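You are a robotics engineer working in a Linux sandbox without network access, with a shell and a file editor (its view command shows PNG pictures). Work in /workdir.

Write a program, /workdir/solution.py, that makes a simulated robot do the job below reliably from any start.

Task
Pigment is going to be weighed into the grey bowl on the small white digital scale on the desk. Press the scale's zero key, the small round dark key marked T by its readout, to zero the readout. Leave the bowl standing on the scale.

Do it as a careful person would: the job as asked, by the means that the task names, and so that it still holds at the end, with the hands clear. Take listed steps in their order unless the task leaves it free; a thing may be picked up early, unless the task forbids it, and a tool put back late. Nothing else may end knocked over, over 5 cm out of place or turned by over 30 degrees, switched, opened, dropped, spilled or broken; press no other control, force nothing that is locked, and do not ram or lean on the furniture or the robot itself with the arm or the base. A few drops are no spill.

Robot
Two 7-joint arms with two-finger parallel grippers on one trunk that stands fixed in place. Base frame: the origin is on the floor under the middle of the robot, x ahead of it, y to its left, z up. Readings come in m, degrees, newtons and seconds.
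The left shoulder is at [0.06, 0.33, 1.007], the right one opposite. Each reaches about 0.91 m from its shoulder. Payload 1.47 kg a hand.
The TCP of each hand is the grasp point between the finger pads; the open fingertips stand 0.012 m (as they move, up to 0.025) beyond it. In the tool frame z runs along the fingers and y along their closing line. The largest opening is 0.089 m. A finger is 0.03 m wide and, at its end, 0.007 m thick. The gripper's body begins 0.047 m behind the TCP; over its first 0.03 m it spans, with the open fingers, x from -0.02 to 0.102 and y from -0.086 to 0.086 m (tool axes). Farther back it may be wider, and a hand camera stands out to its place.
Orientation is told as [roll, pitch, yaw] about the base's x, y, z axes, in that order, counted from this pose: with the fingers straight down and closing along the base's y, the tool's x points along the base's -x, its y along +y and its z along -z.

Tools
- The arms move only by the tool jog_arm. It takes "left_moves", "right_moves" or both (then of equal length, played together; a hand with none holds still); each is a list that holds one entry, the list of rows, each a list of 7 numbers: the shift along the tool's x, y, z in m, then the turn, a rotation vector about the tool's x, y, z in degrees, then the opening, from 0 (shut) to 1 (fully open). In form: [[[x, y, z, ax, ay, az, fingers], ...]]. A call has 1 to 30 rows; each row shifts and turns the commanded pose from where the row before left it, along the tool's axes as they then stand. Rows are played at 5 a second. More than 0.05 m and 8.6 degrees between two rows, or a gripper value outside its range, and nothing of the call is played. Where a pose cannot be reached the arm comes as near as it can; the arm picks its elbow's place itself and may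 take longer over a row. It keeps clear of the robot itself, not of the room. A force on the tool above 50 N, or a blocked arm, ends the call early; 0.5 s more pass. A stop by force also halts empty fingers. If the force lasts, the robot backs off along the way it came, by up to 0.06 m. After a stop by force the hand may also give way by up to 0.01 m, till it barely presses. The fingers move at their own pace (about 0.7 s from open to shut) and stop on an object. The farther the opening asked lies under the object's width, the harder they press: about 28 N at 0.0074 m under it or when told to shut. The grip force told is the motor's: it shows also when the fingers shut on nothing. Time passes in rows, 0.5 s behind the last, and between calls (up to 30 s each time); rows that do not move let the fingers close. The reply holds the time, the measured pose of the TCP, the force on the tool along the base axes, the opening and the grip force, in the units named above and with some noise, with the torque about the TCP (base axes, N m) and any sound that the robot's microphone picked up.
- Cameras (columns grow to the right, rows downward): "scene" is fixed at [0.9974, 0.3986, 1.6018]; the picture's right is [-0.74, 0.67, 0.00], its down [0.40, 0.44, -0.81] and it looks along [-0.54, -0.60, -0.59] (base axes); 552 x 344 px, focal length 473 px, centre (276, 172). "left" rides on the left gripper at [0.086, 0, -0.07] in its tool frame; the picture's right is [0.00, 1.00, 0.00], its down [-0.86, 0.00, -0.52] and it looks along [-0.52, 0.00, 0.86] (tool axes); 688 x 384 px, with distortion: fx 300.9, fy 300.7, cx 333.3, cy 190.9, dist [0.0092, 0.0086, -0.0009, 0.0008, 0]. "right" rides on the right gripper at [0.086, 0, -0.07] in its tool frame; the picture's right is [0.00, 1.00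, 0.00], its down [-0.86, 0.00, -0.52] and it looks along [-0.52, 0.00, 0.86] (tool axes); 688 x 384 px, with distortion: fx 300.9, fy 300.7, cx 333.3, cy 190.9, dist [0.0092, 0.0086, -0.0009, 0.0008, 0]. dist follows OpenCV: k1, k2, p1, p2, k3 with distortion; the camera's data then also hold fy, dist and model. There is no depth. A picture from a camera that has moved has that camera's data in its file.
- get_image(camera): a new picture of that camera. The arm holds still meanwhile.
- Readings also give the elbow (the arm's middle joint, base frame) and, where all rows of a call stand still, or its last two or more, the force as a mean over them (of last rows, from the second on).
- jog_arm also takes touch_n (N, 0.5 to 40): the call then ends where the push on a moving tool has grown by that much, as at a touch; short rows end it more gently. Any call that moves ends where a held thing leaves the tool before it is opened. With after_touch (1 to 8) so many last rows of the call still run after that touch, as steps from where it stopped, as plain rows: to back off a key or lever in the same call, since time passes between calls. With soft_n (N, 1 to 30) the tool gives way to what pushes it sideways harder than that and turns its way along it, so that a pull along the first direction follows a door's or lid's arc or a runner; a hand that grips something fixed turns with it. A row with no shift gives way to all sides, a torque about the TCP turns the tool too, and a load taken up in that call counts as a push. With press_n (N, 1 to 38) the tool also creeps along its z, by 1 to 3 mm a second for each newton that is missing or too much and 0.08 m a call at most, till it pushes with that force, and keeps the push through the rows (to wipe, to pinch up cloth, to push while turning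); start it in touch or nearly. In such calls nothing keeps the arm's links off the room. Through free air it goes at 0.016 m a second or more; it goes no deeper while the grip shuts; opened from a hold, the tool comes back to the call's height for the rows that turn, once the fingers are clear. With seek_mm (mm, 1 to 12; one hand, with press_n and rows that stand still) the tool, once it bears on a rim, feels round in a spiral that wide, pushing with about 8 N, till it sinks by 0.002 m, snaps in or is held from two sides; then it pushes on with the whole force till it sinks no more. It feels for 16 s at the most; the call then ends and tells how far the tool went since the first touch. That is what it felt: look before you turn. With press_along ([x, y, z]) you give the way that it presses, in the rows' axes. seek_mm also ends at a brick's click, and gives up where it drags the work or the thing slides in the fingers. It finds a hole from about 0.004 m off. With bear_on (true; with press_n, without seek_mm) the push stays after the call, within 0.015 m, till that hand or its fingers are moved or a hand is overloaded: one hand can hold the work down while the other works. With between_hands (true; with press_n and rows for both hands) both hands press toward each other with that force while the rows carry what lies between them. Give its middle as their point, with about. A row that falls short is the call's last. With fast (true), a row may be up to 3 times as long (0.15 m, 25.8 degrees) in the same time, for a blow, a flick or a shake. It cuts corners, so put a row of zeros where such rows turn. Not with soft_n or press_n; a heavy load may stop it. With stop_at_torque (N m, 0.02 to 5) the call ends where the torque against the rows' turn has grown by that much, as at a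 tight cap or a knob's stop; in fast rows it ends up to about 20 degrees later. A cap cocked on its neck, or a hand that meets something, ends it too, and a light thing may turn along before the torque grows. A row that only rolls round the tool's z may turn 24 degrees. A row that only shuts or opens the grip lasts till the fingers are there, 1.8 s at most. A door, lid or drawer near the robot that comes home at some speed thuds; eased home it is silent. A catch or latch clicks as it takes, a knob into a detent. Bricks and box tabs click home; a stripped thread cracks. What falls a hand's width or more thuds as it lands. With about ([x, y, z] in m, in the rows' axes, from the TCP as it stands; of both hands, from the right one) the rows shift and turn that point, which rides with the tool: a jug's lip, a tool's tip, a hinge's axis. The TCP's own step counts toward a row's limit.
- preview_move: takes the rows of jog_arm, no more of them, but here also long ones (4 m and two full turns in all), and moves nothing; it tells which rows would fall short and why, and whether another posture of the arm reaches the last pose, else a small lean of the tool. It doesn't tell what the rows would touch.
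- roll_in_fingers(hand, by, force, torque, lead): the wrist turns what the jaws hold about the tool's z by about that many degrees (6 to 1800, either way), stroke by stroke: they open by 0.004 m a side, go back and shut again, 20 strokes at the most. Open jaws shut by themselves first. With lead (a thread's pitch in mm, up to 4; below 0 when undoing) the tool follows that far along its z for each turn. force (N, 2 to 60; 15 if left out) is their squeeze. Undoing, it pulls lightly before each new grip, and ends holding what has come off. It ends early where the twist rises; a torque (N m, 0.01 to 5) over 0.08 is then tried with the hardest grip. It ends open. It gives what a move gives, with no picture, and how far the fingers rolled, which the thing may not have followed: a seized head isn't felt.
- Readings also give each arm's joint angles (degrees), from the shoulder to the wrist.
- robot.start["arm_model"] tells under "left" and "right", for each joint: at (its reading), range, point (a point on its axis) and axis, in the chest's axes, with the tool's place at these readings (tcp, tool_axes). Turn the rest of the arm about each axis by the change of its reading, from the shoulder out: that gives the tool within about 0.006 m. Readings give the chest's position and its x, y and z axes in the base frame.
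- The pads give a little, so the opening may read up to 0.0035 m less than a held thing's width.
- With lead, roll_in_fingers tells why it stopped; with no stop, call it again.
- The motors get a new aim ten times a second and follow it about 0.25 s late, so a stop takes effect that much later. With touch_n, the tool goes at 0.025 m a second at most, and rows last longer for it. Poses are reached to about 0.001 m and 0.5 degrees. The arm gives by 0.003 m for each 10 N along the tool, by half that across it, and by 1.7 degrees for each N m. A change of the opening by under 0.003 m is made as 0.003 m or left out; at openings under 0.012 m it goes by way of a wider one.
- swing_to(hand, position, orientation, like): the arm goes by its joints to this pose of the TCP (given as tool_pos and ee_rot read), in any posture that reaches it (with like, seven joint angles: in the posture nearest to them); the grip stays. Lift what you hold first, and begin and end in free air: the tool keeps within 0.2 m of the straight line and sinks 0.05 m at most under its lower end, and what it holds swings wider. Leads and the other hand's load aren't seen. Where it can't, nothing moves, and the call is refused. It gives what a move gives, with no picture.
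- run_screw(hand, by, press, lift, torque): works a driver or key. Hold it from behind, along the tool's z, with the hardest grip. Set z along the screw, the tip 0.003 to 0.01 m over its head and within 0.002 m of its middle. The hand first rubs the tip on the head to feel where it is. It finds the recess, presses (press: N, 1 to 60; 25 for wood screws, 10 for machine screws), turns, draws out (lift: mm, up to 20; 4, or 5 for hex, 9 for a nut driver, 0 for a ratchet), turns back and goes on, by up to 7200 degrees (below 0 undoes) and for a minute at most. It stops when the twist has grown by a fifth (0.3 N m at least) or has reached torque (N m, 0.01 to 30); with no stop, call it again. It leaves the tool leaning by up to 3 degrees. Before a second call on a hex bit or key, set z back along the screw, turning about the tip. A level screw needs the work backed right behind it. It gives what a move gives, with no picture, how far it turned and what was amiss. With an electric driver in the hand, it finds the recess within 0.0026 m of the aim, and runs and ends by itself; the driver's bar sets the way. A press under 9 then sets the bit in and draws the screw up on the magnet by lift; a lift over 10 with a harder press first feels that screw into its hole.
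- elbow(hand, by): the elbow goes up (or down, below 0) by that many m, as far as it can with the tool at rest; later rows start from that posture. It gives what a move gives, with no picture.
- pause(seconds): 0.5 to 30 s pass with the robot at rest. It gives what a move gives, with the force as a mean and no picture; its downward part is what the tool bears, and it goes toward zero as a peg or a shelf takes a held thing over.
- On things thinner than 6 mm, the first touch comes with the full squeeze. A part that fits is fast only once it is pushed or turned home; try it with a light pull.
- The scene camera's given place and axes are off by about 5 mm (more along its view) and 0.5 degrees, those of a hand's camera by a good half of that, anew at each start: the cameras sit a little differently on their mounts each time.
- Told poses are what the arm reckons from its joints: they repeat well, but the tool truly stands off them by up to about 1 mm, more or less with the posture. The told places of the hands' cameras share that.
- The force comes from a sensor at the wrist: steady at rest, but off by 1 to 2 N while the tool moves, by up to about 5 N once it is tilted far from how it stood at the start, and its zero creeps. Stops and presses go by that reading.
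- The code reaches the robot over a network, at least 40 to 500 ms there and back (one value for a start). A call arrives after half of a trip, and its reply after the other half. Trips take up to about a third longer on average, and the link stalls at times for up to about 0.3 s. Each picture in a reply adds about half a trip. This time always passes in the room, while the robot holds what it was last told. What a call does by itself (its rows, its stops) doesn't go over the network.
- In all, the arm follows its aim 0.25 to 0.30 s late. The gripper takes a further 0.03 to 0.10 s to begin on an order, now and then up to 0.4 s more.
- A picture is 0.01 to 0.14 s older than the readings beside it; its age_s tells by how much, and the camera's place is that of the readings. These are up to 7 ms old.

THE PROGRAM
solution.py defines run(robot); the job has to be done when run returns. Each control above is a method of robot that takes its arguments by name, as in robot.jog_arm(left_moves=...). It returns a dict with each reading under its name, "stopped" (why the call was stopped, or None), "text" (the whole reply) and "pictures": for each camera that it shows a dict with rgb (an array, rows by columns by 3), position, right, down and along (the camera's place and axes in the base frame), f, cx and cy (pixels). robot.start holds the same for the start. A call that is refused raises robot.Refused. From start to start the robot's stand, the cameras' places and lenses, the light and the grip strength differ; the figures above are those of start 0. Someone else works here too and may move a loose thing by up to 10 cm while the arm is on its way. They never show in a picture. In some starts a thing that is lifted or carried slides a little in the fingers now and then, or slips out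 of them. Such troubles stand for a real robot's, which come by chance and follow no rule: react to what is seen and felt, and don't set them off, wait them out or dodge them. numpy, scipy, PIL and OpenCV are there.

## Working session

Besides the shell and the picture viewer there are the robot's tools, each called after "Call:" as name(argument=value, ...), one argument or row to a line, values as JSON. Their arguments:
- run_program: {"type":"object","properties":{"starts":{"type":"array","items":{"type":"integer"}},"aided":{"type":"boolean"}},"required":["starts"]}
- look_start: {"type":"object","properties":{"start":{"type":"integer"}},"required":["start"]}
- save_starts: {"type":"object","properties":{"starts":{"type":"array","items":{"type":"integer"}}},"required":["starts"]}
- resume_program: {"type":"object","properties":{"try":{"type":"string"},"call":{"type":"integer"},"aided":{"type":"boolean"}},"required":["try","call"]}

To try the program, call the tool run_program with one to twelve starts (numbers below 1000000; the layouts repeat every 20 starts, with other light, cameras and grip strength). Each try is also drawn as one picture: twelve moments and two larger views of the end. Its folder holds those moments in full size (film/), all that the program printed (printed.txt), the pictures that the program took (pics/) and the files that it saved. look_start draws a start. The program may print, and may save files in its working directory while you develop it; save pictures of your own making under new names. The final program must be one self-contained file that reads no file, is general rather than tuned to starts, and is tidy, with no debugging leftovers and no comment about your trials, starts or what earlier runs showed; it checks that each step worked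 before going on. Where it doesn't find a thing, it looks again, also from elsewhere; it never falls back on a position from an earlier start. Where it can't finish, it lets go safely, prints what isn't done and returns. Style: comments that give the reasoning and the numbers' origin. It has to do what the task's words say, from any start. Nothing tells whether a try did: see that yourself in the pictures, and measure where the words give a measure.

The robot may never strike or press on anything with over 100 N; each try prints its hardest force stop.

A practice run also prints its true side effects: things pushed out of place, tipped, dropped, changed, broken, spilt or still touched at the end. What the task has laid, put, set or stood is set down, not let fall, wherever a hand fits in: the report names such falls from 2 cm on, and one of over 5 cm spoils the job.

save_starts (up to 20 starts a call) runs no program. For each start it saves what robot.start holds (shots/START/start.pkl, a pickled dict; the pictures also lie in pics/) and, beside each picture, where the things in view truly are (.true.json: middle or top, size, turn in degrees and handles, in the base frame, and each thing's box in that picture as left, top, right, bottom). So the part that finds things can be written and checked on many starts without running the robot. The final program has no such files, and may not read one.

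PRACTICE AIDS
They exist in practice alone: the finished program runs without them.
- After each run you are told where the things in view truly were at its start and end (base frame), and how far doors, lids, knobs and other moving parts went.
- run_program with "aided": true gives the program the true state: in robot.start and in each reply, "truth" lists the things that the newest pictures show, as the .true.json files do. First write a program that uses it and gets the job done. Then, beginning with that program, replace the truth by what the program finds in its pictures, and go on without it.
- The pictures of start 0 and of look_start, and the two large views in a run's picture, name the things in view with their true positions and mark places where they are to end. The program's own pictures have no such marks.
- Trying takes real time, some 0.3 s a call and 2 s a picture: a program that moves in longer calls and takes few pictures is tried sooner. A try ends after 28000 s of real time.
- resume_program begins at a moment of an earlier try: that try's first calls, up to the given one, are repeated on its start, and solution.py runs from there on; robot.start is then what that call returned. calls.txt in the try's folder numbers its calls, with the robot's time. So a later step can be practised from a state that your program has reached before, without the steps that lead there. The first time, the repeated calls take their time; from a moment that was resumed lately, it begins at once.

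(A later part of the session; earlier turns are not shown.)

```bash
cd /workdir; cp dev/final.py solution.py; cat solution.py; awk 'length>120' solution.py
```

```text
"""Zero the scale under the grey bowl by pressing its round dark T key.

The right hand's camera finds the key (a dark disc with a light mark, beside a green
readout) and the bowl's rim; views from several places give their positions in space.
The shut fingers then press the key straight down, leaning clear of the bowl, and the
camera checks that the readout shows zero and that the bowl stands where it stood.
"""
from collections import namedtuple

import cv2
import numpy as np
from scipy.ndimage import map_coordinates
from scipy.spatial.transform import Rotation

# --- The hand (m, degrees, tool axes) ---------------------------------------------------

UP = np.array([0.0, 0.0, 1.0])
# Tool axes at the reading [0, 0, 0] of roll, pitch and yaw.
FINGERS_DOWN = np.diag([-1.0, 1.0, -1.0])
# Lowest edge of the shut fingertips while they lean with the camera on top: they end
# 0.023 beyond the TCP and are 0.024 wide there (measured by touch).
TIP = np.array([-0.012, 0.0, 0.023])
# Cross-sections of the shut hand as (x range, y range, z): fingertips, front of the body,
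# body further back, and the camera. From the given sizes and its outline in pictures, rounded up.
TIP_SECTION = ((-0.015, 0.015), (-0.007, 0.007), 0.023)
FRONT_SECTION = ((-0.022, 0.022), (-0.055, 0.055), -0.047)
BODY_SECTION = ((-0.04, 0.04), (-0.06, 0.06), -0.10)
CAMERA_SECTION = ((0.065, 0.102), (-0.02, 0.02), -0.047)
# An ordinary posture with the elbow up and the wrist mid-range, to swing into.
ELBOW_UP = [15, -10, 0, 90, 0, 35, 10]

# Search poses as (x, y, heading), a quarter of a metre above the shoulders and so well over
# things on a desk. The camera looks 31 degrees back from the fingers, so with this lean it
# looks ahead and down. The first three cover the reach in front of the right arm; the others
# look further left, from nearer, and further right.
LOOKOUT_Z, LOOKOUT_LEAN = 1.26, 54.0
LOOKOUTS = [(0.57, -0.17, 10), (0.59, -0.05, 10), (0.54, -0.10, 10),
            (0.60, -0.04, 35), (0.52, -0.10, 35), (0.46, -0.16, 20),
            (0.44, -0.28, 0), (0.52, -0.34, 0), (0.50, -0.44, -20), (0.58, -0.30, -20)]

# Where the key lies in the tool's axes for the close views: 0.2 from the lens and clear of
# the fingers in the picture. The side view gives a base of 0.07, or about 1 mm of depth.
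CLOSE_VIEW = np.array([0.0, 0.0, 0.10])
SIDE_VIEW = np.array([0.0, 0.07, 0.125])
# The press starts above, and may go on below, the key's estimated top by six times the
# camera's mounting error of about 3 mm; the touch ends it.
HOVER, OVERTRAVEL = 0.018, 0.018
# A small key takes a few newtons. More, up to what the stiffest switch takes, is used only
# if the readout stays as it was.
PRESS_FORCES = (5.0, 15.0, 33.0)
# Counts as an unwanted contact; well above the sensor's 2 N of error in motion.
GUARD_N = 7.0
# Gap between hand and bowl; the least is about the error in the bowl's measured place.
WANTED_CLEARANCE, LEAST_CLEARANCE = 0.014, 0.005

# --- The scale's looks (measured in close pictures) -------------------------------------

KEY_RADIUS = 0.009
# The readout, in key radii from the key's middle: near end, far end and half its width.
READOUT_NEAR, READOUT_FAR, READOUT_HALF = 2.75, 9.4, 1.35
BOWL_RADIUS = 0.079

# A disc lies on a level plane; its middle and radius are slopes, that is, level offsets
# from the camera for each metre of drop.
Disc = namedtuple("Disc", "middle radius")
# 'to_readout' runs from the key along the readout, and is one key radius long.
Panel = namedtuple("Panel", "key to_readout")
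Scale = namedtuple("Scale", "key rim rim_radius")


class Setback(Exception):
    """A step did not work; the message says which."""


# --- Seeing -----------------------------------------------------------------------------

def left_of(v):
    """The level vector v, turned a quarter anticlockwise as seen from above."""
    return np.stack([-v[..., 1], v[..., 0]], axis=-1)


def circle(count):
    """Unit vectors spread evenly round a full turn."""
    angles = np.linspace(0, 2 * np.pi, count, endpoint=False)
    return np.c_[np.cos(angles), np.sin(angles)]


def distance_to(disc, points):
    """How far the points lie from the disc's outline."""
    return np.abs(np.linalg.norm(points - disc.middle, axis=1) - disc.radius)


def fit_circle(points):
    """Least-squares circle through points."""
    origin = points.mean(axis=0)
    p = points - origin
    a, b, c = np.linalg.lstsq(np.c_[2 * p, np.ones(len(p))], (p ** 2).sum(axis=1), rcond=None)[0]
    return Disc(origin + [a, b], np.sqrt(c + a * a + b * b))


class View:
    """A hand camera's picture, addressed by slopes.

    That equals looking straight down from the camera's place, so level circles and
    rectangles keep their shape whatever their height.
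    """

    def __init__(self, picture):
        self.picture = picture
        self.eye = np.asarray(picture["position"], float)
        self.axes = np.array([picture["right"], picture["down"], picture["along"]], float)
        self.pixel = 1.0 / picture["f"]
        rgb = picture["rgb"].astype(np.float32)
        self.grey = cv2.GaussianBlur(rgb.mean(axis=2), (0, 0), 0.6)
        # A ratio of green to red does not change with brightness, and a colour cast only
        # shifts it, so it can be compared with the scale's white case.
        smooth = cv2.GaussianBlur(rgb, (0, 0), 1.0) + 5.0
        self.green = np.log(smooth[..., 1] / smooth[..., 0])

    def sample(self, layer, slopes):
        """The layer's values at these slopes; NaN outside the picture."""
        pic = self.picture
        rays = slopes @ self.axes[:, :2].T - self.axes[:, 2]
        depth = np.maximum(rays[..., 2], 0.05)
        x, y = rays[..., 0] / depth, rays[..., 1] / depth
        k1, k2, p1, p2, k3 = pic.get("dist", np.zeros(5))
        r2 = np.minimum(x * x + y * y, 3.0)  # the lens model ends at the picture's corners
        bulge = 1 + r2 * (k1 + r2 * (k2 + r2 * k3))
        col = pic["cx"] + pic["f"] * (x * bulge + 2 * p1 * x * y + p2 * (r2 + 2 * x * x))
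        row = pic["cy"] + pic.get("fy", pic["f"]) * (y * bulge + p1 * (r2 + 2 * y * y) + 2 * p2 * x * y)
        return map_coordinates(layer, [row, col], order=1, cval=np.nan)

    def dark_blobs(self):
        """Roughly round dark patches, at any of several grey levels since the light varies."""
        # Slopes up to 1.3 (52 degrees); flatter views are too coarse to use.
        ticks = np.arange(-1.3, 1.3, self.pixel)
        plan = self.sample(self.grey, np.stack(np.meshgrid(ticks, ticks), axis=-1))
        white = np.nanpercentile(plan, 97)
        blobs = []
        for level in np.arange(0.2, 0.85, 0.05) * white:
            outlines, _ = cv2.findContours((plan < level).astype(np.uint8), cv2.RETR_LIST, cv2.CHAIN_APPROX_SIMPLE)
            for outline in outlines:
                centre, radius = cv2.minEnclosingCircle(outline)
                area = cv2.contourArea(cv2.convexHull(outline))
                if radius < 3.5 or area < 0.65 * np.pi * radius ** 2:
                    continue
                blob = Disc(ticks[0] + np.array(centre) * self.pixel, (radius + 0.5) * self.pixel)
                if not any(np.linalg.norm(blob.middle - b.middle) + abs(blob.radius - b.radius) < 0.15 * b.radius
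                           for b in blobs):
                    blobs.append(blob)
        return blobs

    def edge_near(self, disc, reach):
        """On 60 spokes, the strongest dark-to-light edge within 'reach' (a part of the radius).

        Returns the points, which of them are real edges, and which spokes are in the picture.
        """
        spokes = circle(60)
        radii = np.arange(disc.radius * (1 - reach), disc.radius * (1 + reach), self.pixel / 4)
        grey = self.sample(self.grey, disc.middle + spokes[:, None] * radii[:, None])
        rise = np.nan_to_num(grey[:, 4:] - grey[:, :-4])  # over one pixel
        strength = rise.max(axis=1)
        points = disc.middle + spokes * radii[2 + rise.argmax(axis=1), None]
        # Grain makes steps of 2 or 3 grey levels.
        return points, strength > max(3.0, 0.25 * np.percentile(strength, 80)), ~np.isnan(grey).any(axis=1)

    def trace_disc(self, guess, reach, tolerance, share):
        """Fit a circle to the edge near the guessed one, dropping outliers step by step.

        None unless 'share' of the circle shows an edge within 'tolerance' (a part of the radius).
        """
        disc = guess
        for _ in range(2):
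            points, edged, _ = self.edge_near(disc, reach)
            used = edged
            for limit in (4 * tolerance, 2 * tolerance, tolerance):
                if used.mean() < share:
                    return None
                disc = fit_circle(points[used])
                used = edged & (distance_to(disc, points) < limit * disc.radius)
            if used.mean() < share or not 0.7 < disc.radius / guess.radius < 1.5:
                return None
        return disc

    def ring(self, disc, factor):
        """Grey values on a circle of that many radii round the disc's middle."""
        return self.sample(self.grey, disc.middle + factor * disc.radius * circle(32))

    def is_marked_key(self, disc):
        """Dark, with a lighter mark in its middle, and light all round."""
        case, face = np.percentile(self.ring(disc, 1.4), 20), np.median(self.ring(disc, 0.7))
        mark = max(self.ring(disc, factor).max() for factor in (0.0, 0.2, 0.4))
        return case > 1.3 * face and mark > face + 0.1 * (case - face)

    def readout_beside(self, key):
        """The way to the readout, and by how much it is greener than the case around it."""
        along, across = np.meshgrid(np.linspace(READOUT_NEAR, READOUT_FAR, 14), np.linspace(-1, 1, 5) * READOUT_HALF)
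        rim = np.ones(along.shape, bool)
        rim[1:-1, 1:-1] = False
        outline = np.c_[along[rim], across[rim]]
        # Probes in pairs, 0.35 key radii inside and outside the outline: past the blur, short of the digits.
        middle = np.array([(READOUT_NEAR + READOUT_FAR) / 2, 0.0])
        inward = 0.35 / np.array([(READOUT_FAR - READOUT_NEAR) / 2, READOUT_HALF]) * (middle - outline)
        # Try all directions, and a range of sizes since so small a key gives the scale only roughly.
        sizes = key.radius * np.arange(0.85, 1.2, 0.025)
        ways = (circle(240) * sizes[:, None, None]).reshape(-1, 1, 2)

        def probe(layer, points, ways):
            return self.sample(layer, key.middle + points[:, :1] * ways + points[:, 1:] * left_of(ways))

        step = probe(self.green, outline + inward, ways) - probe(self.green, outline - inward, ways)
        # The readout is about 0.1 greener than the case; clipping keeps a few strongly
        # coloured probes from outweighing the rest.
        scores = np.clip(np.nan_to_num(step), -0.12, 0.12).mean(axis=1)
        way = ways[scores.argmax()]
        case = np.percentile(probe(self.grey, outline - inward, way), 25)
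        lit = case > 0.65 * np.median(self.ring(key, 1.4))
        return way[0], scores.max() if lit else 0.0

    def find_panel(self, blobs):
        """The marked key that has a readout beside it, or None."""
        best, best_score = None, 0.025
        for blob in blobs:
            # Seen from over 0.1 above, the key's radius is a slope of under 0.08.
            key = self.trace_disc(blob, 0.45, 0.12, 0.8) if blob.radius < 0.08 else None
            if key and self.is_marked_key(key):
                way, score = self.readout_beside(key)
                if score > best_score:
                    best, best_score = Panel(key, way), score
        return best

    def find_rim(self, blobs, panel):
        """The rim of the bowl that stands behind the panel, or None."""
        # The rim is nearer to the camera than the key, so it looks larger than in proportion.
        least = np.linalg.norm(panel.to_readout) * BOWL_RADIUS / KEY_RADIUS
        rims = [self.trace_disc(blob, 0.15, 0.025, 0.55) for blob in blobs
                if 0.9 < blob.radius / least < 1.8 and np.linalg.norm(blob.middle - panel.key.middle) < 3 * blob.radius]
        return max((rim for rim in rims if rim), key=lambda rim: rim.radius, default=None)

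    def shows_rim(self, scale):
        """Whether most of the bowl's rim, as far as it is in view, lies within 8 mm of its known place."""
        drop = self.eye[2] - scale.rim[2]
        expected = Disc((scale.rim - self.eye)[:2] / drop, scale.rim_radius / drop)
        points, edged, visible = self.edge_near(expected, 0.25)
        on_rim = edged & visible & (distance_to(expected, points) * drop < 0.008)
        return on_rim.sum() >= max(8, 0.6 * visible.sum())

    def reads_zero(self, panel):
        """Whether the readout shows just a 0 and its unit."""
        # Ten samples to a key radius, in reading order: the text ends at the key.
        along, across = np.meshgrid(np.arange(READOUT_FAR - 0.3, READOUT_NEAR + 0.2, -0.1),
                                    np.arange(0.2 - READOUT_HALF, READOUT_HALF - 0.2, 0.1))
        grey = self.sample(self.grey, panel.key.middle + along[..., None] * panel.to_readout
                           + across[..., None] * left_of(panel.to_readout))
        if np.isnan(grey).any():
            return False
        # Closing over more than a stroke's width leaves the background with its glare.
        ink = 1 - grey / cv2.morphologyEx(grey, cv2.MORPH_CLOSE, np.ones((5, 21), np.uint8))
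        strong = np.percentile(ink, 98)
        _, _, boxes, _ = cv2.connectedComponentsWithStats((ink > 0.45 * strong).astype(np.uint8))
        # Characters are 1.5 key radii high; anything under 0.9 is grain.
        signs = sorted((box for box in boxes[1:] if box[3] >= 9), key=lambda box: box[0])
        if strong < 0.12 or len(signs) != 2:
            return False
        # A 0 is one digit wide, and an oval that is lighter in its middle than on each side.
        x, y, w, h, _ = signs[0]
        digit = ink[y:y + h, x:x + w]
        row, column = digit[h // 2], digit[:, w // 2]
        sides = [row[:w // 2].max(), row[w // 2:].max(), column[:h // 2].max(), column[h // 2:].max()]
        return w < h and digit[h // 2, w // 2] < 0.6 * min(sides)


def triangulate(views, discs):
    """Middle and radius of a level circle seen in several views, and the rays' worst miss."""
    rays = [np.append(disc.middle, -1.0) for disc in discs]
    across = [np.eye(3) - np.outer(ray, ray) / (ray @ ray) for ray in rays]
    point = np.linalg.lstsq(sum(across), sum(a @ view.eye for a, view in zip(across, views)), rcond=None)[0]
    miss = max(np.linalg.norm(a @ (point - view.eye)) for a, view in zip(across, views))
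    radius = np.mean([disc.radius * (view.eye[2] - point[2]) for view, disc in zip(views, discs)])
    return point, radius, miss


# --- Moving -----------------------------------------------------------------------------

def leaning(heading, lean):
    """Tool axes with the fingers leaning from straight down towards a heading, camera on top."""
    return Rotation.from_euler("ZY", [heading, -lean], degrees=True).as_matrix() @ np.diag([1.0, -1.0, -1.0])


def rows_between(start, end, count):
    """Rows for a straight, evenly turning move between two poses, with the fingers shut."""
    shift = (end[0] - start[0]) / count
    turn = Rotation.from_matrix(start[1].T @ end[1]).as_rotvec() / count
    return [[*((start[1] @ Rotation.from_rotvec(turn * i).as_matrix()).T @ shift).tolist(),
             *np.degrees(turn).tolist(), 0.0] for i in range(count)]


class Arm:
    """The right arm and its camera; a pose is the pair of TCP position and tool axes."""

    def __init__(self, robot):
        self.robot = robot
        self.reading = robot.start
        self.shoulder = np.array(robot.start["chest position"]) + robot.start["arm_model"]["right"]["point"][0]

    @property
    def pose(self):
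        turn = Rotation.from_euler("xyz", self.reading["right_ee_rot"], degrees=True).as_matrix()
        return np.array(self.reading["right_tool_pos"]), turn @ FINGERS_DOWN

    def swing(self, pose):
        """Go to the pose by the joints, which sets the posture; by a straight move if that is refused."""
        angles = Rotation.from_matrix(pose[1] @ FINGERS_DOWN).as_euler("xyz", degrees=True)
        try:
            self.reading = self.robot.swing_to(hand="right", position=pose[0].tolist(),
                                               orientation=angles.tolist(), like=ELBOW_UP)
        except self.robot.Refused:
            self.jog(pose)

    def jog(self, pose, step=0.03, **options):
        """Go straight towards the pose and return why the move was stopped, if it was."""
        position, axes = self.pose
        turn = np.degrees(Rotation.from_matrix(axes.T @ pose[1]).magnitude())
        # A call takes 30 rows at most, and a row 8.6 degrees.
        count = int(np.clip(np.ceil(max(np.linalg.norm(pose[0] - position) / step, turn / 7)), 1, 30))
        self.reading = self.robot.jog_arm(right_moves=[rows_between(self.pose, pose, count)], **options)
        return self.reading["stopped"]

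    def go(self, pose, within=0.015, **options):
        """Reach the pose through free air. Roughly will do for a view: the picture tells its own place."""
        for _ in range(3):
            if self.jog(pose, **options):
                raise Setback("the hand was stopped on its way: " + self.reading["stopped"])
            if np.linalg.norm(self.pose[0] - pose[0]) < within:
                return
        raise Setback("the hand fell short of its aim")

    def outward(self, position):
        """Unit vector from the shoulder to the position."""
        return (position - self.shoulder) / np.linalg.norm(position - self.shoulder)

    def can_follow(self, poses):
        """Whether the poses are in reach with 0.02 to spare, as a stretched arm is inexact."""
        poses = [(position + 0.02 * self.outward(position), axes) for position, axes in poses]
        rows = [rows_between(a, b, 1)[0] for a, b in zip([self.pose] + poses, poses)]
        return "every row is in reach" in self.robot.preview_move(right_moves=[rows])["text"]

    def wait(self, seconds):
        self.reading = self.robot.pause(seconds=seconds)

    def look(self):
        # A picture is up to 0.14 s older than its pose, so let the arm come to rest first.
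        self.wait(0.5)
        return View(self.robot.get_image(camera="right")["pictures"]["right"])

    def withdraw(self):
        """Back to the search pose, first up and towards the shoulder, which is always in reach."""
        position, axes = self.pose
        if position[2] < LOOKOUT_Z - 0.05:
            self.jog((position + 0.05 * (UP - self.outward(position)), axes), step=0.02)
        self.jog(lookout(0))


def lookout(index):
    x, y, heading = LOOKOUTS[index]
    return np.array([x, y, LOOKOUT_Z]), leaning(heading, LOOKOUT_LEAN)


def hand_outline():
    """Points on the hand's skin, taken to run straight from one cross-section to the next."""
    def frame(section):
        (x0, x1), (y0, y1), z = section
        corners = np.array([[x0, y0, z], [x1, y0, z], [x1, y1, z], [x0, y1, z]])
        return np.linspace(corners, np.roll(corners, 1, axis=0), 8, endpoint=False)
    tip, front, body, camera = map(frame, (TIP_SECTION, FRONT_SECTION, BODY_SECTION, CAMERA_SECTION))
    return np.concatenate([np.linspace(tip, front, 8), np.linspace(front, body, 6), [camera]]).reshape(-1, 3)


def clearance(scale, poses):
    """Least gap between the hand and the bowl, taken as a cylinder, along a path of one orientation."""
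    places = np.concatenate([np.linspace(a[0], b[0], 5) for a, b in zip(poses, poses[1:])])
    offsets = places[:, None] + hand_outline() @ poses[0][1].T - scale.rim
    beside, above = np.linalg.norm(offsets[..., :2], axis=-1) - scale.rim_radius, offsets[..., 2]
    return np.hypot(np.maximum(beside, 0), np.maximum(above, 0)).min()


def press_path(scale, axes):
    """Poses for the side view, the close view, the start of the press and the touch on the key."""
    # The side view is taken from the side away from the bowl, which might hide the key.
    side = np.copysign(1.0, (scale.rim - scale.key) @ axes[:, 1])
    on_key = scale.key - axes @ TIP
    places = [scale.key - axes @ (SIDE_VIEW * [1, side, 1]), scale.key - axes @ CLOSE_VIEW,
              on_key + HOVER * UP, on_key]
    return [(place, axes) for place in places]


# --- The job ----------------------------------------------------------------------------

def survey(arm):
    """Find key and bowl from above, going on until three views agree on both."""
    sightings = []
    for index in range(len(LOOKOUTS)):
        if arm.jog(lookout(index)):
            raise Setback("the hand was stopped while searching")
        view = arm.look()
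        blobs = view.dark_blobs()
        panel = view.find_panel(blobs)
        rim = panel and view.find_rim(blobs, panel)
        if rim:
            sightings.append((view, panel.key, rim))
        if rim and len(sightings) >= 3:
            views, keys, rims = zip(*sightings[-3:])
            key, key_radius, key_miss = triangulate(views, keys)
            rim, rim_radius, rim_miss = triangulate(views, rims)
            # Rays at a thing that stood still meet within a few pixels, of 1.3 mm each.
            if (key_miss < 0.004 and rim_miss < 0.008 and abs(key_radius / KEY_RADIUS - 1) < 0.3
                    and abs(rim_radius / BOWL_RADIUS - 1) < 0.2 and rim[2] > key[2]):
                return Scale(key, rim, rim_radius)
    raise Setback("no scale with its key in sight and the bowl on it was found")


def choose_axes(arm, scale):
    """An orientation that reaches the key and keeps clear of the bowl."""
    x, y, _ = arm.outward(scale.key)
    outward = np.degrees(np.arctan2(y, x))
    # Leaning outwards from the shoulder adds reach, and about 35 degrees has the camera look
    # straight down. So options are listed from there, and keep that order once clear enough.
    options = [leaning(outward + turn, lean) for lean in (35, 42, 25)
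               for turn in sorted(range(-48, 49, 8), key=abs)]
    gaps = [min(clearance(scale, press_path(scale, axes)), WANTED_CLEARANCE) for axes in options]
    for gap, axes in sorted(zip(gaps, options), key=lambda option: -option[0]):
        if gap >= LEAST_CLEARANCE and arm.can_follow(press_path(scale, axes)):
            return axes
    raise Setback("the key cannot be reached clear of the bowl")


def close_in(arm, scale, axes):
    """Measure the key from two close views, which also show whether anything was moved meanwhile."""
    views, keys = [], []
    for pose in press_path(scale, axes)[:2]:
        arm.go(pose)
        view = arm.look()
        panel = view.find_panel(view.dark_blobs())
        if panel is None:
            raise Setback("the key is not where it was seen from above")
        views.append(view)
        keys.append(panel.key)
    if not views[-1].shows_rim(scale):
        raise Setback("the bowl is not where it was seen from above")
    key, _, miss = triangulate(views, keys)
    if miss > 0.002 or np.linalg.norm(key - scale.key) > 0.02:
        raise Setback("the close views disagree on the key's place")
    # The outline's middle lies at half the height of the key, which stands 3 mm proud.
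    return scale._replace(key=key + 0.0015 * UP)


def press(arm, scale, axes, force):
    """Press straight down, so that nothing pushes the scale sideways, and let go again."""
    _, close_view, hover, on_key = press_path(scale, axes)
    deepest = (on_key[0] - OVERTRAVEL * UP, axes)
    arm.go(hover, within=KEY_RADIUS / 3, step=0.005, touch_n=GUARD_N)
    # A stop comes 0.25 s late. At 1.2 mm a row that is 1.5 mm, or 5 N more on this springy arm.
    touched = arm.jog(deepest, step=0.0012, touch_n=force)
    sound = arm.reading.get("heard", "nothing")
    arm.go(hover, step=0.005)
    arm.go(close_view, step=0.02)
    if not touched:
        raise Setback("the fingers met no key")
    print("Pressed the key at %s with %.0f N; heard %s." % (scale.key.round(3), force, sound))


def readout_is_zero(arm, scale, axes):
    """Read the readout; it may need time to settle, and glare differs between the two views."""
    side_view, close_view = press_path(scale, axes)[:2]
    for pose in (close_view, side_view, close_view):
        arm.go(pose)
        arm.wait(1.5)
        view = arm.look()
        panel = view.find_panel(view.dark_blobs())
        if panel and view.reads_zero(panel):
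            return True
    return False


def zero_scale(arm):
    """Press until the readout shows zero, looking afresh after each setback. Returns the scale or None."""
    forces = list(PRESS_FORCES)
    # Each force gets one go, and as many again are left for looks or moves that fail.
    for _ in range(2 * len(PRESS_FORCES)):
        try:
            scale = survey(arm)
            axes = choose_axes(arm, scale)
            scale = close_in(arm, scale, axes)
            press(arm, scale, axes, forces[0])
            if readout_is_zero(arm, scale, axes):
                return scale
            print("The readout does not show zero.")
            forces.pop(0)
        except Setback as setback:
            print("Setback: %s." % setback)
        finally:
            arm.withdraw()
        if not forces:
            break
    return None


def bowl_in_place(arm, scale):
    """Look for the rim where it was before the press, from up to three places."""
    for index in range(3):
        if index:
            arm.jog(lookout(index))
        if arm.look().shows_rim(scale):
            return True
    return False


def run(robot):
    arm = Arm(robot)
    try:
        arm.swing(lookout(0))
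        scale = zero_scale(arm)
        if scale is None:
            print("Not done: the readout was not seen to go to zero.")
        elif bowl_in_place(arm, scale):
            print("Done: the readout shows zero, the bowl stands on the scale and the hands are clear.")
        else:
            print("Not done: the readout shows zero, but the bowl is no longer seen in its place.")
    except robot.Refused as refusal:
        print("Not done: a move was refused (%s)." % refusal)
```

```bash
cd /workdir && cat solution.py && diff solution.py dev/final.py && echo same
```

```text
"""Zero the scale under the grey bowl by pressing its round dark T key.

The right hand's camera finds the key (a dark disc with a light mark, beside a green
readout) and the bowl's rim; views from several places give their positions in space.
The shut fingers then press the key straight down, leaning clear of the bowl, and the
camera checks that the readout shows zero and that the bowl stands where it stood.
"""
from collections import namedtuple

import cv2
import numpy as np
from scipy.ndimage import map_coordinates
from scipy.spatial.transform import Rotation

# --- The hand (m, degrees, tool axes) ---------------------------------------------------

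UP = np.array([0.0, 0.0, 1.0])
# Tool axes at the reading [0, 0, 0] of roll, pitch and yaw.
FINGERS_DOWN = np.diag([-1.0, 1.0, -1.0])
# Lowest edge of the shut fingertips while they lean with the camera on top: they end
# 0.023 beyond the TCP and are 0.024 wide there (measured by touch).
TIP = np.array([-0.012, 0.0, 0.023])
# Cross-sections of the shut hand as (x range, y range, z): fingertips, front of the body,
# body further back, and the camera. From the given sizes and its outline in pictures, rounded up.
TIP_SECTION = ((-0.015, 0.015), (-0.007, 0.007), 0.023)
FRONT_SECTION = ((-0.022, 0.022), (-0.055, 0.055), -0.047)
BODY_SECTION = ((-0.04, 0.04), (-0.06, 0.06), -0.10)
CAMERA_SECTION = ((0.065, 0.102), (-0.02, 0.02), -0.047)
# An ordinary posture with the elbow up and the wrist mid-range, to swing into.
ELBOW_UP = [15, -10, 0, 90, 0, 35, 10]

# Search poses as (x, y, heading), a quarter of a metre above the shoulders and so well over
# things on a desk. The camera looks 31 degrees back from the fingers, so with this lean it
# looks ahead and down. The first three cover the reach in front of the right arm; the others
# look further left, from nearer, and further right.
LOOKOUT_Z, LOOKOUT_LEAN = 1.26, 54.0
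LOOKOUTS = [(0.57, -0.17, 10), (0.59, -0.05, 10), (0.54, -0.10, 10),
            (0.60, -0.04, 35), (0.52, -0.10, 35), (0.46, -0.16, 20),
            (0.44, -0.28, 0), (0.52, -0.34, 0), (0.50, -0.44, -20), (0.58, -0.30, -20)]

# Where the key lies in the tool's axes for the close views: 0.2 from the lens and clear of
# the fingers in the picture. The side view gives a base of 0.07, or about 1 mm of depth.
CLOSE_VIEW = np.array([0.0, 0.0, 0.10])
SIDE_VIEW = np.array([0.0, 0.07, 0.125])
# The press starts above, and may go on below, the key's estimated top by six times the
# camera's mounting error of about 3 mm; the touch ends it.
HOVER, OVERTRAVEL = 0.018, 0.018
# A small key takes a few newtons. More, up to what the stiffest switch takes, is used only
# if the readout stays as it was.
PRESS_FORCES = (5.0, 15.0, 33.0)
# Counts as an unwanted contact; well above the sensor's 2 N of error in motion.
GUARD_N = 7.0
# Gap between hand and bowl; the least is about the error in the bowl's measured place.
WANTED_CLEARANCE, LEAST_CLEARANCE = 0.014, 0.005

# --- The scale's looks (measured in close pictures) -------------------------------------

KEY_RADIUS = 0.009
# The readout, in key radii from the key's middle: near end, far end and half its width.
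READOUT_NEAR, READOUT_FAR, READOUT_HALF = 2.75, 9.4, 1.35
BOWL_RADIUS = 0.079

# A disc lies on a level plane; its middle and radius are slopes, that is, level offsets
# from the camera for each metre of drop.
Disc = namedtuple("Disc", "middle radius")
# 'to_readout' runs from the key along the readout, and is one key radius long.
Panel = namedtuple("Panel", "key to_readout")
Scale = namedtuple("Scale", "key rim rim_radius")


class Setback(Exception):
    """A step did not work; the message says which."""


# --- Seeing -----------------------------------------------------------------------------

def left_of(v):
    """The level vector v, turned a quarter anticlockwise as seen from above."""
    return np.stack([-v[..., 1], v[..., 0]], axis=-1)


def circle(count):
    """Unit vectors spread evenly round a full turn."""
    angles = np.linspace(0, 2 * np.pi, count, endpoint=False)
    return np.c_[np.cos(angles), np.sin(angles)]


def distance_to(disc, points):
    """How far the points lie from the disc's outline."""
    return np.abs(np.linalg.norm(points - disc.middle, axis=1) - disc.radius)


def fit_circle(points):
    """Least-squares circle through points."""
    origin = points.mean(axis=0)
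    p = points - origin
    a, b, c = np.linalg.lstsq(np.c_[2 * p, np.ones(len(p))], (p ** 2).sum(axis=1), rcond=None)[0]
    return Disc(origin + [a, b], np.sqrt(c + a * a + b * b))


class View:
    """A hand camera's picture, addressed by slopes.

    That equals looking straight down from the camera's place, so level circles and
    rectangles keep their shape whatever their height.
    """

    def __init__(self, picture):
        self.picture = picture
        self.eye = np.asarray(picture["position"], float)
        self.axes = np.array([picture["right"], picture["down"], picture["along"]], float)
        self.pixel = 1.0 / picture["f"]
        rgb = picture["rgb"].astype(np.float32)
        self.grey = cv2.GaussianBlur(rgb.mean(axis=2), (0, 0), 0.6)
        # A ratio of green to red does not change with brightness, and a colour cast only
        # shifts it, so it can be compared with the scale's white case.
        smooth = cv2.GaussianBlur(rgb, (0, 0), 1.0) + 5.0
        self.green = np.log(smooth[..., 1] / smooth[..., 0])

    def sample(self, layer, slopes):
        """The layer's values at these slopes; NaN outside the picture."""
        pic = self.picture
        rays = slopes @ self.axes[:, :2].T - self.axes[:, 2]
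        depth = np.maximum(rays[..., 2], 0.05)
        x, y = rays[..., 0] / depth, rays[..., 1] / depth
        k1, k2, p1, p2, k3 = pic.get("dist", np.zeros(5))
        r2 = np.minimum(x * x + y * y, 3.0)  # the lens model ends at the picture's corners
        bulge = 1 + r2 * (k1 + r2 * (k2 + r2 * k3))
        col = pic["cx"] + pic["f"] * (x * bulge + 2 * p1 * x * y + p2 * (r2 + 2 * x * x))
        row = pic["cy"] + pic.get("fy", pic["f"]) * (y * bulge + p1 * (r2 + 2 * y * y) + 2 * p2 * x * y)
        return map_coordinates(layer, [row, col], order=1, cval=np.nan)

    def dark_blobs(self):
        """Roughly round dark patches, at any of several grey levels since the light varies."""
        # Slopes up to 1.3 (52 degrees); flatter views are too coarse to use.
        ticks = np.arange(-1.3, 1.3, self.pixel)
        plan = self.sample(self.grey, np.stack(np.meshgrid(ticks, ticks), axis=-1))
        white = np.nanpercentile(plan, 97)
        blobs = []
        for level in np.arange(0.2, 0.85, 0.05) * white:
            outlines, _ = cv2.findContours((plan < level).astype(np.uint8), cv2.RETR_LIST, cv2.CHAIN_APPROX_SIMPLE)
            for outline in outlines:
                centre, radius = cv2.minEnclosingCircle(outline)
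                area = cv2.contourArea(cv2.convexHull(outline))
                if radius < 3.5 or area < 0.65 * np.pi * radius ** 2:
                    continue
                blob = Disc(ticks[0] + np.array(centre) * self.pixel, (radius + 0.5) * self.pixel)
                if not any(np.linalg.norm(blob.middle - b.middle) + abs(blob.radius - b.radius) < 0.15 * b.radius
                           for b in blobs):
                    blobs.append(blob)
        return blobs

    def edge_near(self, disc, reach):
        """On 60 spokes, the strongest dark-to-light edge within 'reach' (a part of the radius).

        Returns the points, which of them are real edges, and which spokes are in the picture.
        """
        spokes = circle(60)
        radii = np.arange(disc.radius * (1 - reach), disc.radius * (1 + reach), self.pixel / 4)
        grey = self.sample(self.grey, disc.middle + spokes[:, None] * radii[:, None])
        rise = np.nan_to_num(grey[:, 4:] - grey[:, :-4])  # over one pixel
        strength = rise.max(axis=1)
        points = disc.middle + spokes * radii[2 + rise.argmax(axis=1), None]
        # Grain makes steps of 2 or 3 grey levels.
        return points, strength > max(3.0, 0.25 * np.percentile(strength, 80)), ~np.isnan(grey).any(axis=1)

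    def trace_disc(self, guess, reach, tolerance, share):
        """Fit a circle to the edge near the guessed one, dropping outliers step by step.

        None unless 'share' of the circle shows an edge within 'tolerance' (a part of the radius).
        """
        disc = guess
        for _ in range(2):
            points, edged, _ = self.edge_near(disc, reach)
            used = edged
            for limit in (4 * tolerance, 2 * tolerance, tolerance):
                if used.mean() < share:
                    return None
                disc = fit_circle(points[used])
                used = edged & (distance_to(disc, points) < limit * disc.radius)
            if used.mean() < share or not 0.7 < disc.radius / guess.radius < 1.5:
                return None
        return disc

    def ring(self, disc, factor):
        """Grey values on a circle of that many radii round the disc's middle."""
        return self.sample(self.grey, disc.middle + factor * disc.radius * circle(32))

    def is_marked_key(self, disc):
        """Dark, with a lighter mark in its middle, and light all round."""
        case, face = np.percentile(self.ring(disc, 1.4), 20), np.median(self.ring(disc, 0.7))
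        mark = max(self.ring(disc, factor).max() for factor in (0.0, 0.2, 0.4))
        return case > 1.3 * face and mark > face + 0.1 * (case - face)

    def readout_beside(self, key):
        """The way to the readout, and by how much it is greener than the case around it."""
        along, across = np.meshgrid(np.linspace(READOUT_NEAR, READOUT_FAR, 14), np.linspace(-1, 1, 5) * READOUT_HALF)
        rim = np.ones(along.shape, bool)
        rim[1:-1, 1:-1] = False
        outline = np.c_[along[rim], across[rim]]
        # Probes in pairs, 0.35 key radii inside and outside the outline: past the blur, short of the digits.
        middle = np.array([(READOUT_NEAR + READOUT_FAR) / 2, 0.0])
        inward = 0.35 / np.array([(READOUT_FAR - READOUT_NEAR) / 2, READOUT_HALF]) * (middle - outline)
        # Try all directions, and a range of sizes since so small a key gives the scale only roughly.
        sizes = key.radius * np.arange(0.85, 1.2, 0.025)
        ways = (circle(240) * sizes[:, None, None]).reshape(-1, 1, 2)

        def probe(layer, points, ways):
            return self.sample(layer, key.middle + points[:, :1] * ways + points[:, 1:] * left_of(ways))

        step = probe(self.green, outline + inward, ways) - probe(self.green, outline - inward, ways)
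        # The readout is about 0.1 greener than the case; clipping keeps a few strongly
        # coloured probes from outweighing the rest.
        scores = np.clip(np.nan_to_num(step), -0.12, 0.12).mean(axis=1)
        way = ways[scores.argmax()]
        case = np.percentile(probe(self.grey, outline - inward, way), 25)
        lit = case > 0.65 * np.median(self.ring(key, 1.4))
        return way[0], scores.max() if lit else 0.0

    def find_panel(self, blobs):
        """The marked key that has a readout beside it, or None."""
        best, best_score = None, 0.025
        for blob in blobs:
            # Seen from over 0.1 above, the key's radius is a slope of under 0.08.
            key = self.trace_disc(blob, 0.45, 0.12, 0.8) if blob.radius < 0.08 else None
            if key and self.is_marked_key(key):
                way, score = self.readout_beside(key)
                if score > best_score:
                    best, best_score = Panel(key, way), score
        return best

    def find_rim(self, blobs, panel):
        """The rim of the bowl that stands behind the panel, or None."""
        # The rim is nearer to the camera than the key, so it looks larger than in proportion.
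        least = np.linalg.norm(panel.to_readout) * BOWL_RADIUS / KEY_RADIUS
        rims = [self.trace_disc(blob, 0.15, 0.025, 0.55) for blob in blobs
                if 0.9 < blob.radius / least < 1.8 and np.linalg.norm(blob.middle - panel.key.middle) < 3 * blob.radius]
        return max((rim for rim in rims if rim), key=lambda rim: rim.radius, default=None)

    def shows_rim(self, scale):
        """Whether most of the bowl's rim, as far as it is in view, lies within 8 mm of its known place."""
        drop = self.eye[2] - scale.rim[2]
        expected = Disc((scale.rim - self.eye)[:2] / drop, scale.rim_radius / drop)
        points, edged, visible = self.edge_near(expected, 0.25)
        on_rim = edged & visible & (distance_to(expected, points) * drop < 0.008)
        return on_rim.sum() >= max(8, 0.6 * visible.sum())

    def reads_zero(self, panel):
        """Whether the readout shows just a 0 and its unit."""
        # Ten samples to a key radius, in reading order: the text ends at the key.
        along, across = np.meshgrid(np.arange(READOUT_FAR - 0.3, READOUT_NEAR + 0.2, -0.1),
                                    np.arange(0.2 - READOUT_HALF, READOUT_HALF - 0.2, 0.1))
        grey = self.sample(self.grey, panel.key.middle + along[..., None] * panel.to_readout
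                           + across[..., None] * left_of(panel.to_readout))
        if np.isnan(grey).any():
            return False
        # Closing over more than a stroke's width leaves the background with its glare.
        ink = 1 - grey / cv2.morphologyEx(grey, cv2.MORPH_CLOSE, np.ones((5, 21), np.uint8))
        strong = np.percentile(ink, 98)
        _, _, boxes, _ = cv2.connectedComponentsWithStats((ink > 0.45 * strong).astype(np.uint8))
        # Characters are 1.5 key radii high; anything under 0.9 is grain.
        signs = sorted((box for box in boxes[1:] if box[3] >= 9), key=lambda box: box[0])
        if strong < 0.12 or len(signs) != 2:
            return False
        # A 0 is one digit wide, and an oval that is lighter in its middle than on each side.
        x, y, w, h, _ = signs[0]
        digit = ink[y:y + h, x:x + w]
        row, column = digit[h // 2], digit[:, w // 2]
        sides = [row[:w // 2].max(), row[w // 2:].max(), column[:h // 2].max(), column[h // 2:].max()]
        return w < h and digit[h // 2, w // 2] < 0.6 * min(sides)


def triangulate(views, discs):
    """Middle and radius of a level circle seen in several views, and the rays' worst miss."""
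    rays = [np.append(disc.middle, -1.0) for disc in discs]
    across = [np.eye(3) - np.outer(ray, ray) / (ray @ ray) for ray in rays]
    point = np.linalg.lstsq(sum(across), sum(a @ view.eye for a, view in zip(across, views)), rcond=None)[0]
    miss = max(np.linalg.norm(a @ (point - view.eye)) for a, view in zip(across, views))
    radius = np.mean([disc.radius * (view.eye[2] - point[2]) for view, disc in zip(views, discs)])
    return point, radius, miss


# --- Moving -----------------------------------------------------------------------------

def leaning(heading, lean):
    """Tool axes with the fingers leaning from straight down towards a heading, camera on top."""
    return Rotation.from_euler("ZY", [heading, -lean], degrees=True).as_matrix() @ np.diag([1.0, -1.0, -1.0])


def rows_between(start, end, count):
    """Rows for a straight, evenly turning move between two poses, with the fingers shut."""
    shift = (end[0] - start[0]) / count
    turn = Rotation.from_matrix(start[1].T @ end[1]).as_rotvec() / count
    return [[*((start[1] @ Rotation.from_rotvec(turn * i).as_matrix()).T @ shift).tolist(),
             *np.degrees(turn).tolist(), 0.0] for i in range(count)]


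class Arm:
    """The right arm and its camera; a pose is the pair of TCP position and tool axes."""

    def __init__(self, robot):
        self.robot = robot
        self.reading = robot.start
        self.shoulder = np.array(robot.start["chest position"]) + robot.start["arm_model"]["right"]["point"][0]

    @property
    def pose(self):
        turn = Rotation.from_euler("xyz", self.reading["right_ee_rot"], degrees=True).as_matrix()
        return np.array(self.reading["right_tool_pos"]), turn @ FINGERS_DOWN

    def swing(self, pose):
        """Go to the pose by the joints, which sets the posture; by a straight move if that is refused."""
        angles = Rotation.from_matrix(pose[1] @ FINGERS_DOWN).as_euler("xyz", degrees=True)
        try:
            self.reading = self.robot.swing_to(hand="right", position=pose[0].tolist(),
                                               orientation=angles.tolist(), like=ELBOW_UP)
        except self.robot.Refused:
            self.jog(pose)

    def jog(self, pose, step=0.03, **options):
        """Go straight towards the pose and return why the move was stopped, if it was."""
        position, axes = self.pose
        turn = np.degrees(Rotation.from_matrix(axes.T @ pose[1]).magnitude())
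        # A call takes 30 rows at most, and a row 8.6 degrees.
        count = int(np.clip(np.ceil(max(np.linalg.norm(pose[0] - position) / step, turn / 7)), 1, 30))
        self.reading = self.robot.jog_arm(right_moves=[rows_between(self.pose, pose, count)], **options)
        return self.reading["stopped"]

    def go(self, pose, within=0.015, **options):
        """Reach the pose through free air. Roughly will do for a view: the picture tells its own place."""
        for _ in range(3):
            if self.jog(pose, **options):
                raise Setback("the hand was stopped on its way: " + self.reading["stopped"])
            if np.linalg.norm(self.pose[0] - pose[0]) < within:
                return
        raise Setback("the hand fell short of its aim")

    def outward(self, position):
        """Unit vector from the shoulder to the position."""
        return (position - self.shoulder) / np.linalg.norm(position - self.shoulder)

    def can_follow(self, poses):
        """Whether the poses are in reach with 0.02 to spare, as a stretched arm is inexact."""
        poses = [(position + 0.02 * self.outward(position), axes) for position, axes in poses]
        rows = [rows_between(a, b, 1)[0] for a, b in zip([self.pose] + poses, poses)]
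        return "every row is in reach" in self.robot.preview_move(right_moves=[rows])["text"]

    def wait(self, seconds):
        self.reading = self.robot.pause(seconds=seconds)

    def look(self):
        # A picture is up to 0.14 s older than its pose, so let the arm come to rest first.
        self.wait(0.5)
        return View(self.robot.get_image(camera="right")["pictures"]["right"])

    def withdraw(self):
        """Back to the search pose, first up and towards the shoulder, which is always in reach."""
        position, axes = self.pose
        if position[2] < LOOKOUT_Z - 0.05:
            self.jog((position + 0.05 * (UP - self.outward(position)), axes), step=0.02)
        self.jog(lookout(0))


def lookout(index):
    x, y, heading = LOOKOUTS[index]
    return np.array([x, y, LOOKOUT_Z]), leaning(heading, LOOKOUT_LEAN)


def hand_outline():
    """Points on the hand's skin, taken to run straight from one cross-section to the next."""
    def frame(section):
        (x0, x1), (y0, y1), z = section
        corners = np.array([[x0, y0, z], [x1, y0, z], [x1, y1, z], [x0, y1, z]])
        return np.linspace(corners, np.roll(corners, 1, axis=0), 8, endpoint=False)
    tip, front, body, camera = map(frame, (TIP_SECTION, FRONT_SECTION, BODY_SECTION, CAMERA_SECTION))
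    return np.concatenate([np.linspace(tip, front, 8), np.linspace(front, body, 6), [camera]]).reshape(-1, 3)


def clearance(scale, poses):
    """Least gap between the hand and the bowl, taken as a cylinder, along a path of one orientation."""
    places = np.concatenate([np.linspace(a[0], b[0], 5) for a, b in zip(poses, poses[1:])])
    offsets = places[:, None] + hand_outline() @ poses[0][1].T - scale.rim
    beside, above = np.linalg.norm(offsets[..., :2], axis=-1) - scale.rim_radius, offsets[..., 2]
    return np.hypot(np.maximum(beside, 0), np.maximum(above, 0)).min()


def press_path(scale, axes):
    """Poses for the side view, the close view, the start of the press and the touch on the key."""
    # The side view is taken from the side away from the bowl, which might hide the key.
    side = np.copysign(1.0, (scale.rim - scale.key) @ axes[:, 1])
    on_key = scale.key - axes @ TIP
    places = [scale.key - axes @ (SIDE_VIEW * [1, side, 1]), scale.key - axes @ CLOSE_VIEW,
              on_key + HOVER * UP, on_key]
    return [(place, axes) for place in places]


# --- The job ----------------------------------------------------------------------------

def survey(arm):
    """Find key and bowl from above, going on until three views agree on both."""
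    sightings = []
    for index in range(len(LOOKOUTS)):
        if arm.jog(lookout(index)):
            raise Setback("the hand was stopped while searching")
        view = arm.look()
        blobs = view.dark_blobs()
        panel = view.find_panel(blobs)
        rim = panel and view.find_rim(blobs, panel)
        if rim:
            sightings.append((view, panel.key, rim))
        if rim and len(sightings) >= 3:
            views, keys, rims = zip(*sightings[-3:])
            key, key_radius, key_miss = triangulate(views, keys)
            rim, rim_radius, rim_miss = triangulate(views, rims)
            # Rays at a thing that stood still meet within a few pixels, of 1.3 mm each.
            if (key_miss < 0.004 and rim_miss < 0.008 and abs(key_radius / KEY_RADIUS - 1) < 0.3
                    and abs(rim_radius / BOWL_RADIUS - 1) < 0.2 and rim[2] > key[2]):
                return Scale(key, rim, rim_radius)
    raise Setback("no scale with its key in sight and the bowl on it was found")


def choose_axes(arm, scale):
    """An orientation that reaches the key and keeps clear of the bowl."""
    x, y, _ = arm.outward(scale.key)
    outward = np.degrees(np.arctan2(y, x))
    # Leaning outwards from the shoulder adds reach, and about 35 degrees has the camera look
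    # straight down. So options are listed from there, and keep that order once clear enough.
    options = [leaning(outward + turn, lean) for lean in (35, 42, 25)
               for turn in sorted(range(-48, 49, 8), key=abs)]
    gaps = [min(clearance(scale, press_path(scale, axes)), WANTED_CLEARANCE) for axes in options]
    for gap, axes in sorted(zip(gaps, options), key=lambda option: -option[0]):
        if gap >= LEAST_CLEARANCE and arm.can_follow(press_path(scale, axes)):
            return axes
    raise Setback("the key cannot be reached clear of the bowl")


def close_in(arm, scale, axes):
    """Measure the key from two close views, which also show whether anything was moved meanwhile."""
    views, keys = [], []
    for pose in press_path(scale, axes)[:2]:
        arm.go(pose)
        view = arm.look()
        panel = view.find_panel(view.dark_blobs())
        if panel is None:
            raise Setback("the key is not where it was seen from above")
        views.append(view)
        keys.append(panel.key)
    if not views[-1].shows_rim(scale):
        raise Setback("the bowl is not where it was seen from above")
    key, _, miss = triangulate(views, keys)
    if miss > 0.002 or np.linalg.norm(key - scale.key) > 0.02:
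        raise Setback("the close views disagree on the key's place")
    # The outline's middle lies at half the height of the key, which stands 3 mm proud.
    return scale._replace(key=key + 0.0015 * UP)


def press(arm, scale, axes, force):
    """Press straight down, so that nothing pushes the scale sideways, and let go again."""
    _, close_view, hover, on_key = press_path(scale, axes)
    deepest = (on_key[0] - OVERTRAVEL * UP, axes)
    arm.go(hover, within=KEY_RADIUS / 3, step=0.005, touch_n=GUARD_N)
    # A stop comes 0.25 s late. At 1.2 mm a row that is 1.5 mm, or 5 N more on this springy arm.
    touched = arm.jog(deepest, step=0.0012, touch_n=force)
    sound = arm.reading.get("heard", "nothing")
    arm.go(hover, step=0.005)
    arm.go(close_view, step=0.02)
    if not touched:
        raise Setback("the fingers met no key")
    print("Pressed the key at %s with %.0f N; heard %s." % (scale.key.round(3), force, sound))


def readout_is_zero(arm, scale, axes):
    """Read the readout; it may need time to settle, and glare differs between the two views."""
    side_view, close_view = press_path(scale, axes)[:2]
    for pose in (close_view, side_view, close_view):
        arm.go(pose)
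        arm.wait(1.5)
        view = arm.look()
        panel = view.find_panel(view.dark_blobs())
        if panel and view.reads_zero(panel):
            return True
    return False


def zero_scale(arm):
    """Press until the readout shows zero, looking afresh after each setback. Returns the scale or None."""
    forces = list(PRESS_FORCES)
    # Each force gets one go, and as many again are left for looks or moves that fail.
    for _ in range(2 * len(PRESS_FORCES)):
        try:
            scale = survey(arm)
            axes = choose_axes(arm, scale)
            scale = close_in(arm, scale, axes)
            press(arm, scale, axes, forces[0])
            if readout_is_zero(arm, scale, axes):
                return scale
            print("The readout does not show zero.")
            forces.pop(0)
        except Setback as setback:
            print("Setback: %s." % setback)
        finally:
            arm.withdraw()
        if not forces:
            break
    return None


def bowl_in_place(arm, scale):
    """Look for the rim where it was before the press, from up to three places."""
    for index in range(3):
        if index:
            arm.jog(lookout(index))
        if arm.look().shows_rim(scale):
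            return True
    return False


def run(robot):
    arm = Arm(robot)
    try:
        arm.swing(lookout(0))
        scale = zero_scale(arm)
        if scale is None:
            print("Not done: the readout was not seen to go to zero.")
        elif bowl_in_place(arm, scale):
            print("Done: the readout shows zero, the bowl stands on the scale and the hands are clear.")
        else:
            print("Not done: the readout shows zero, but the bowl is no longer seen in its place.")
    except robot.Refused as refusal:
        print("Not done: a move was refused (%s)." % refusal)
same
```

```bash
cd /workdir && python - <<'E'
p='solution.py'
s=open(p).read()
a='''    # Leaning outwards from the shoulder adds reach, and about 35 degrees has the camera look
    # straight down. So options are listed from there, and keep that order once clear enough.
'''
b='''    # Leaning outwards from the shoulder adds reach, and at 35 degrees the camera looks almost
    # straight down. So options are listed from there, and keep that order once clear enough.
'''
assert a in s; s=s.replace(a,b)
a='''        best, best_score = None, 0.025
'''
b='''        # A readout scores 0.05 to 0.09; half of the least leaves room for glare.
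        best, best_score = None, 0.025
'''
assert a in s; s=s.replace(a,b)
open(p,'w').write(s)
E
python -m py_compile solution.py && cp solution.py dev/final.py && md5sum solution.py
```

```text
2cfea2b0fe7cad66d06adafe5f93c122  solution.py
```

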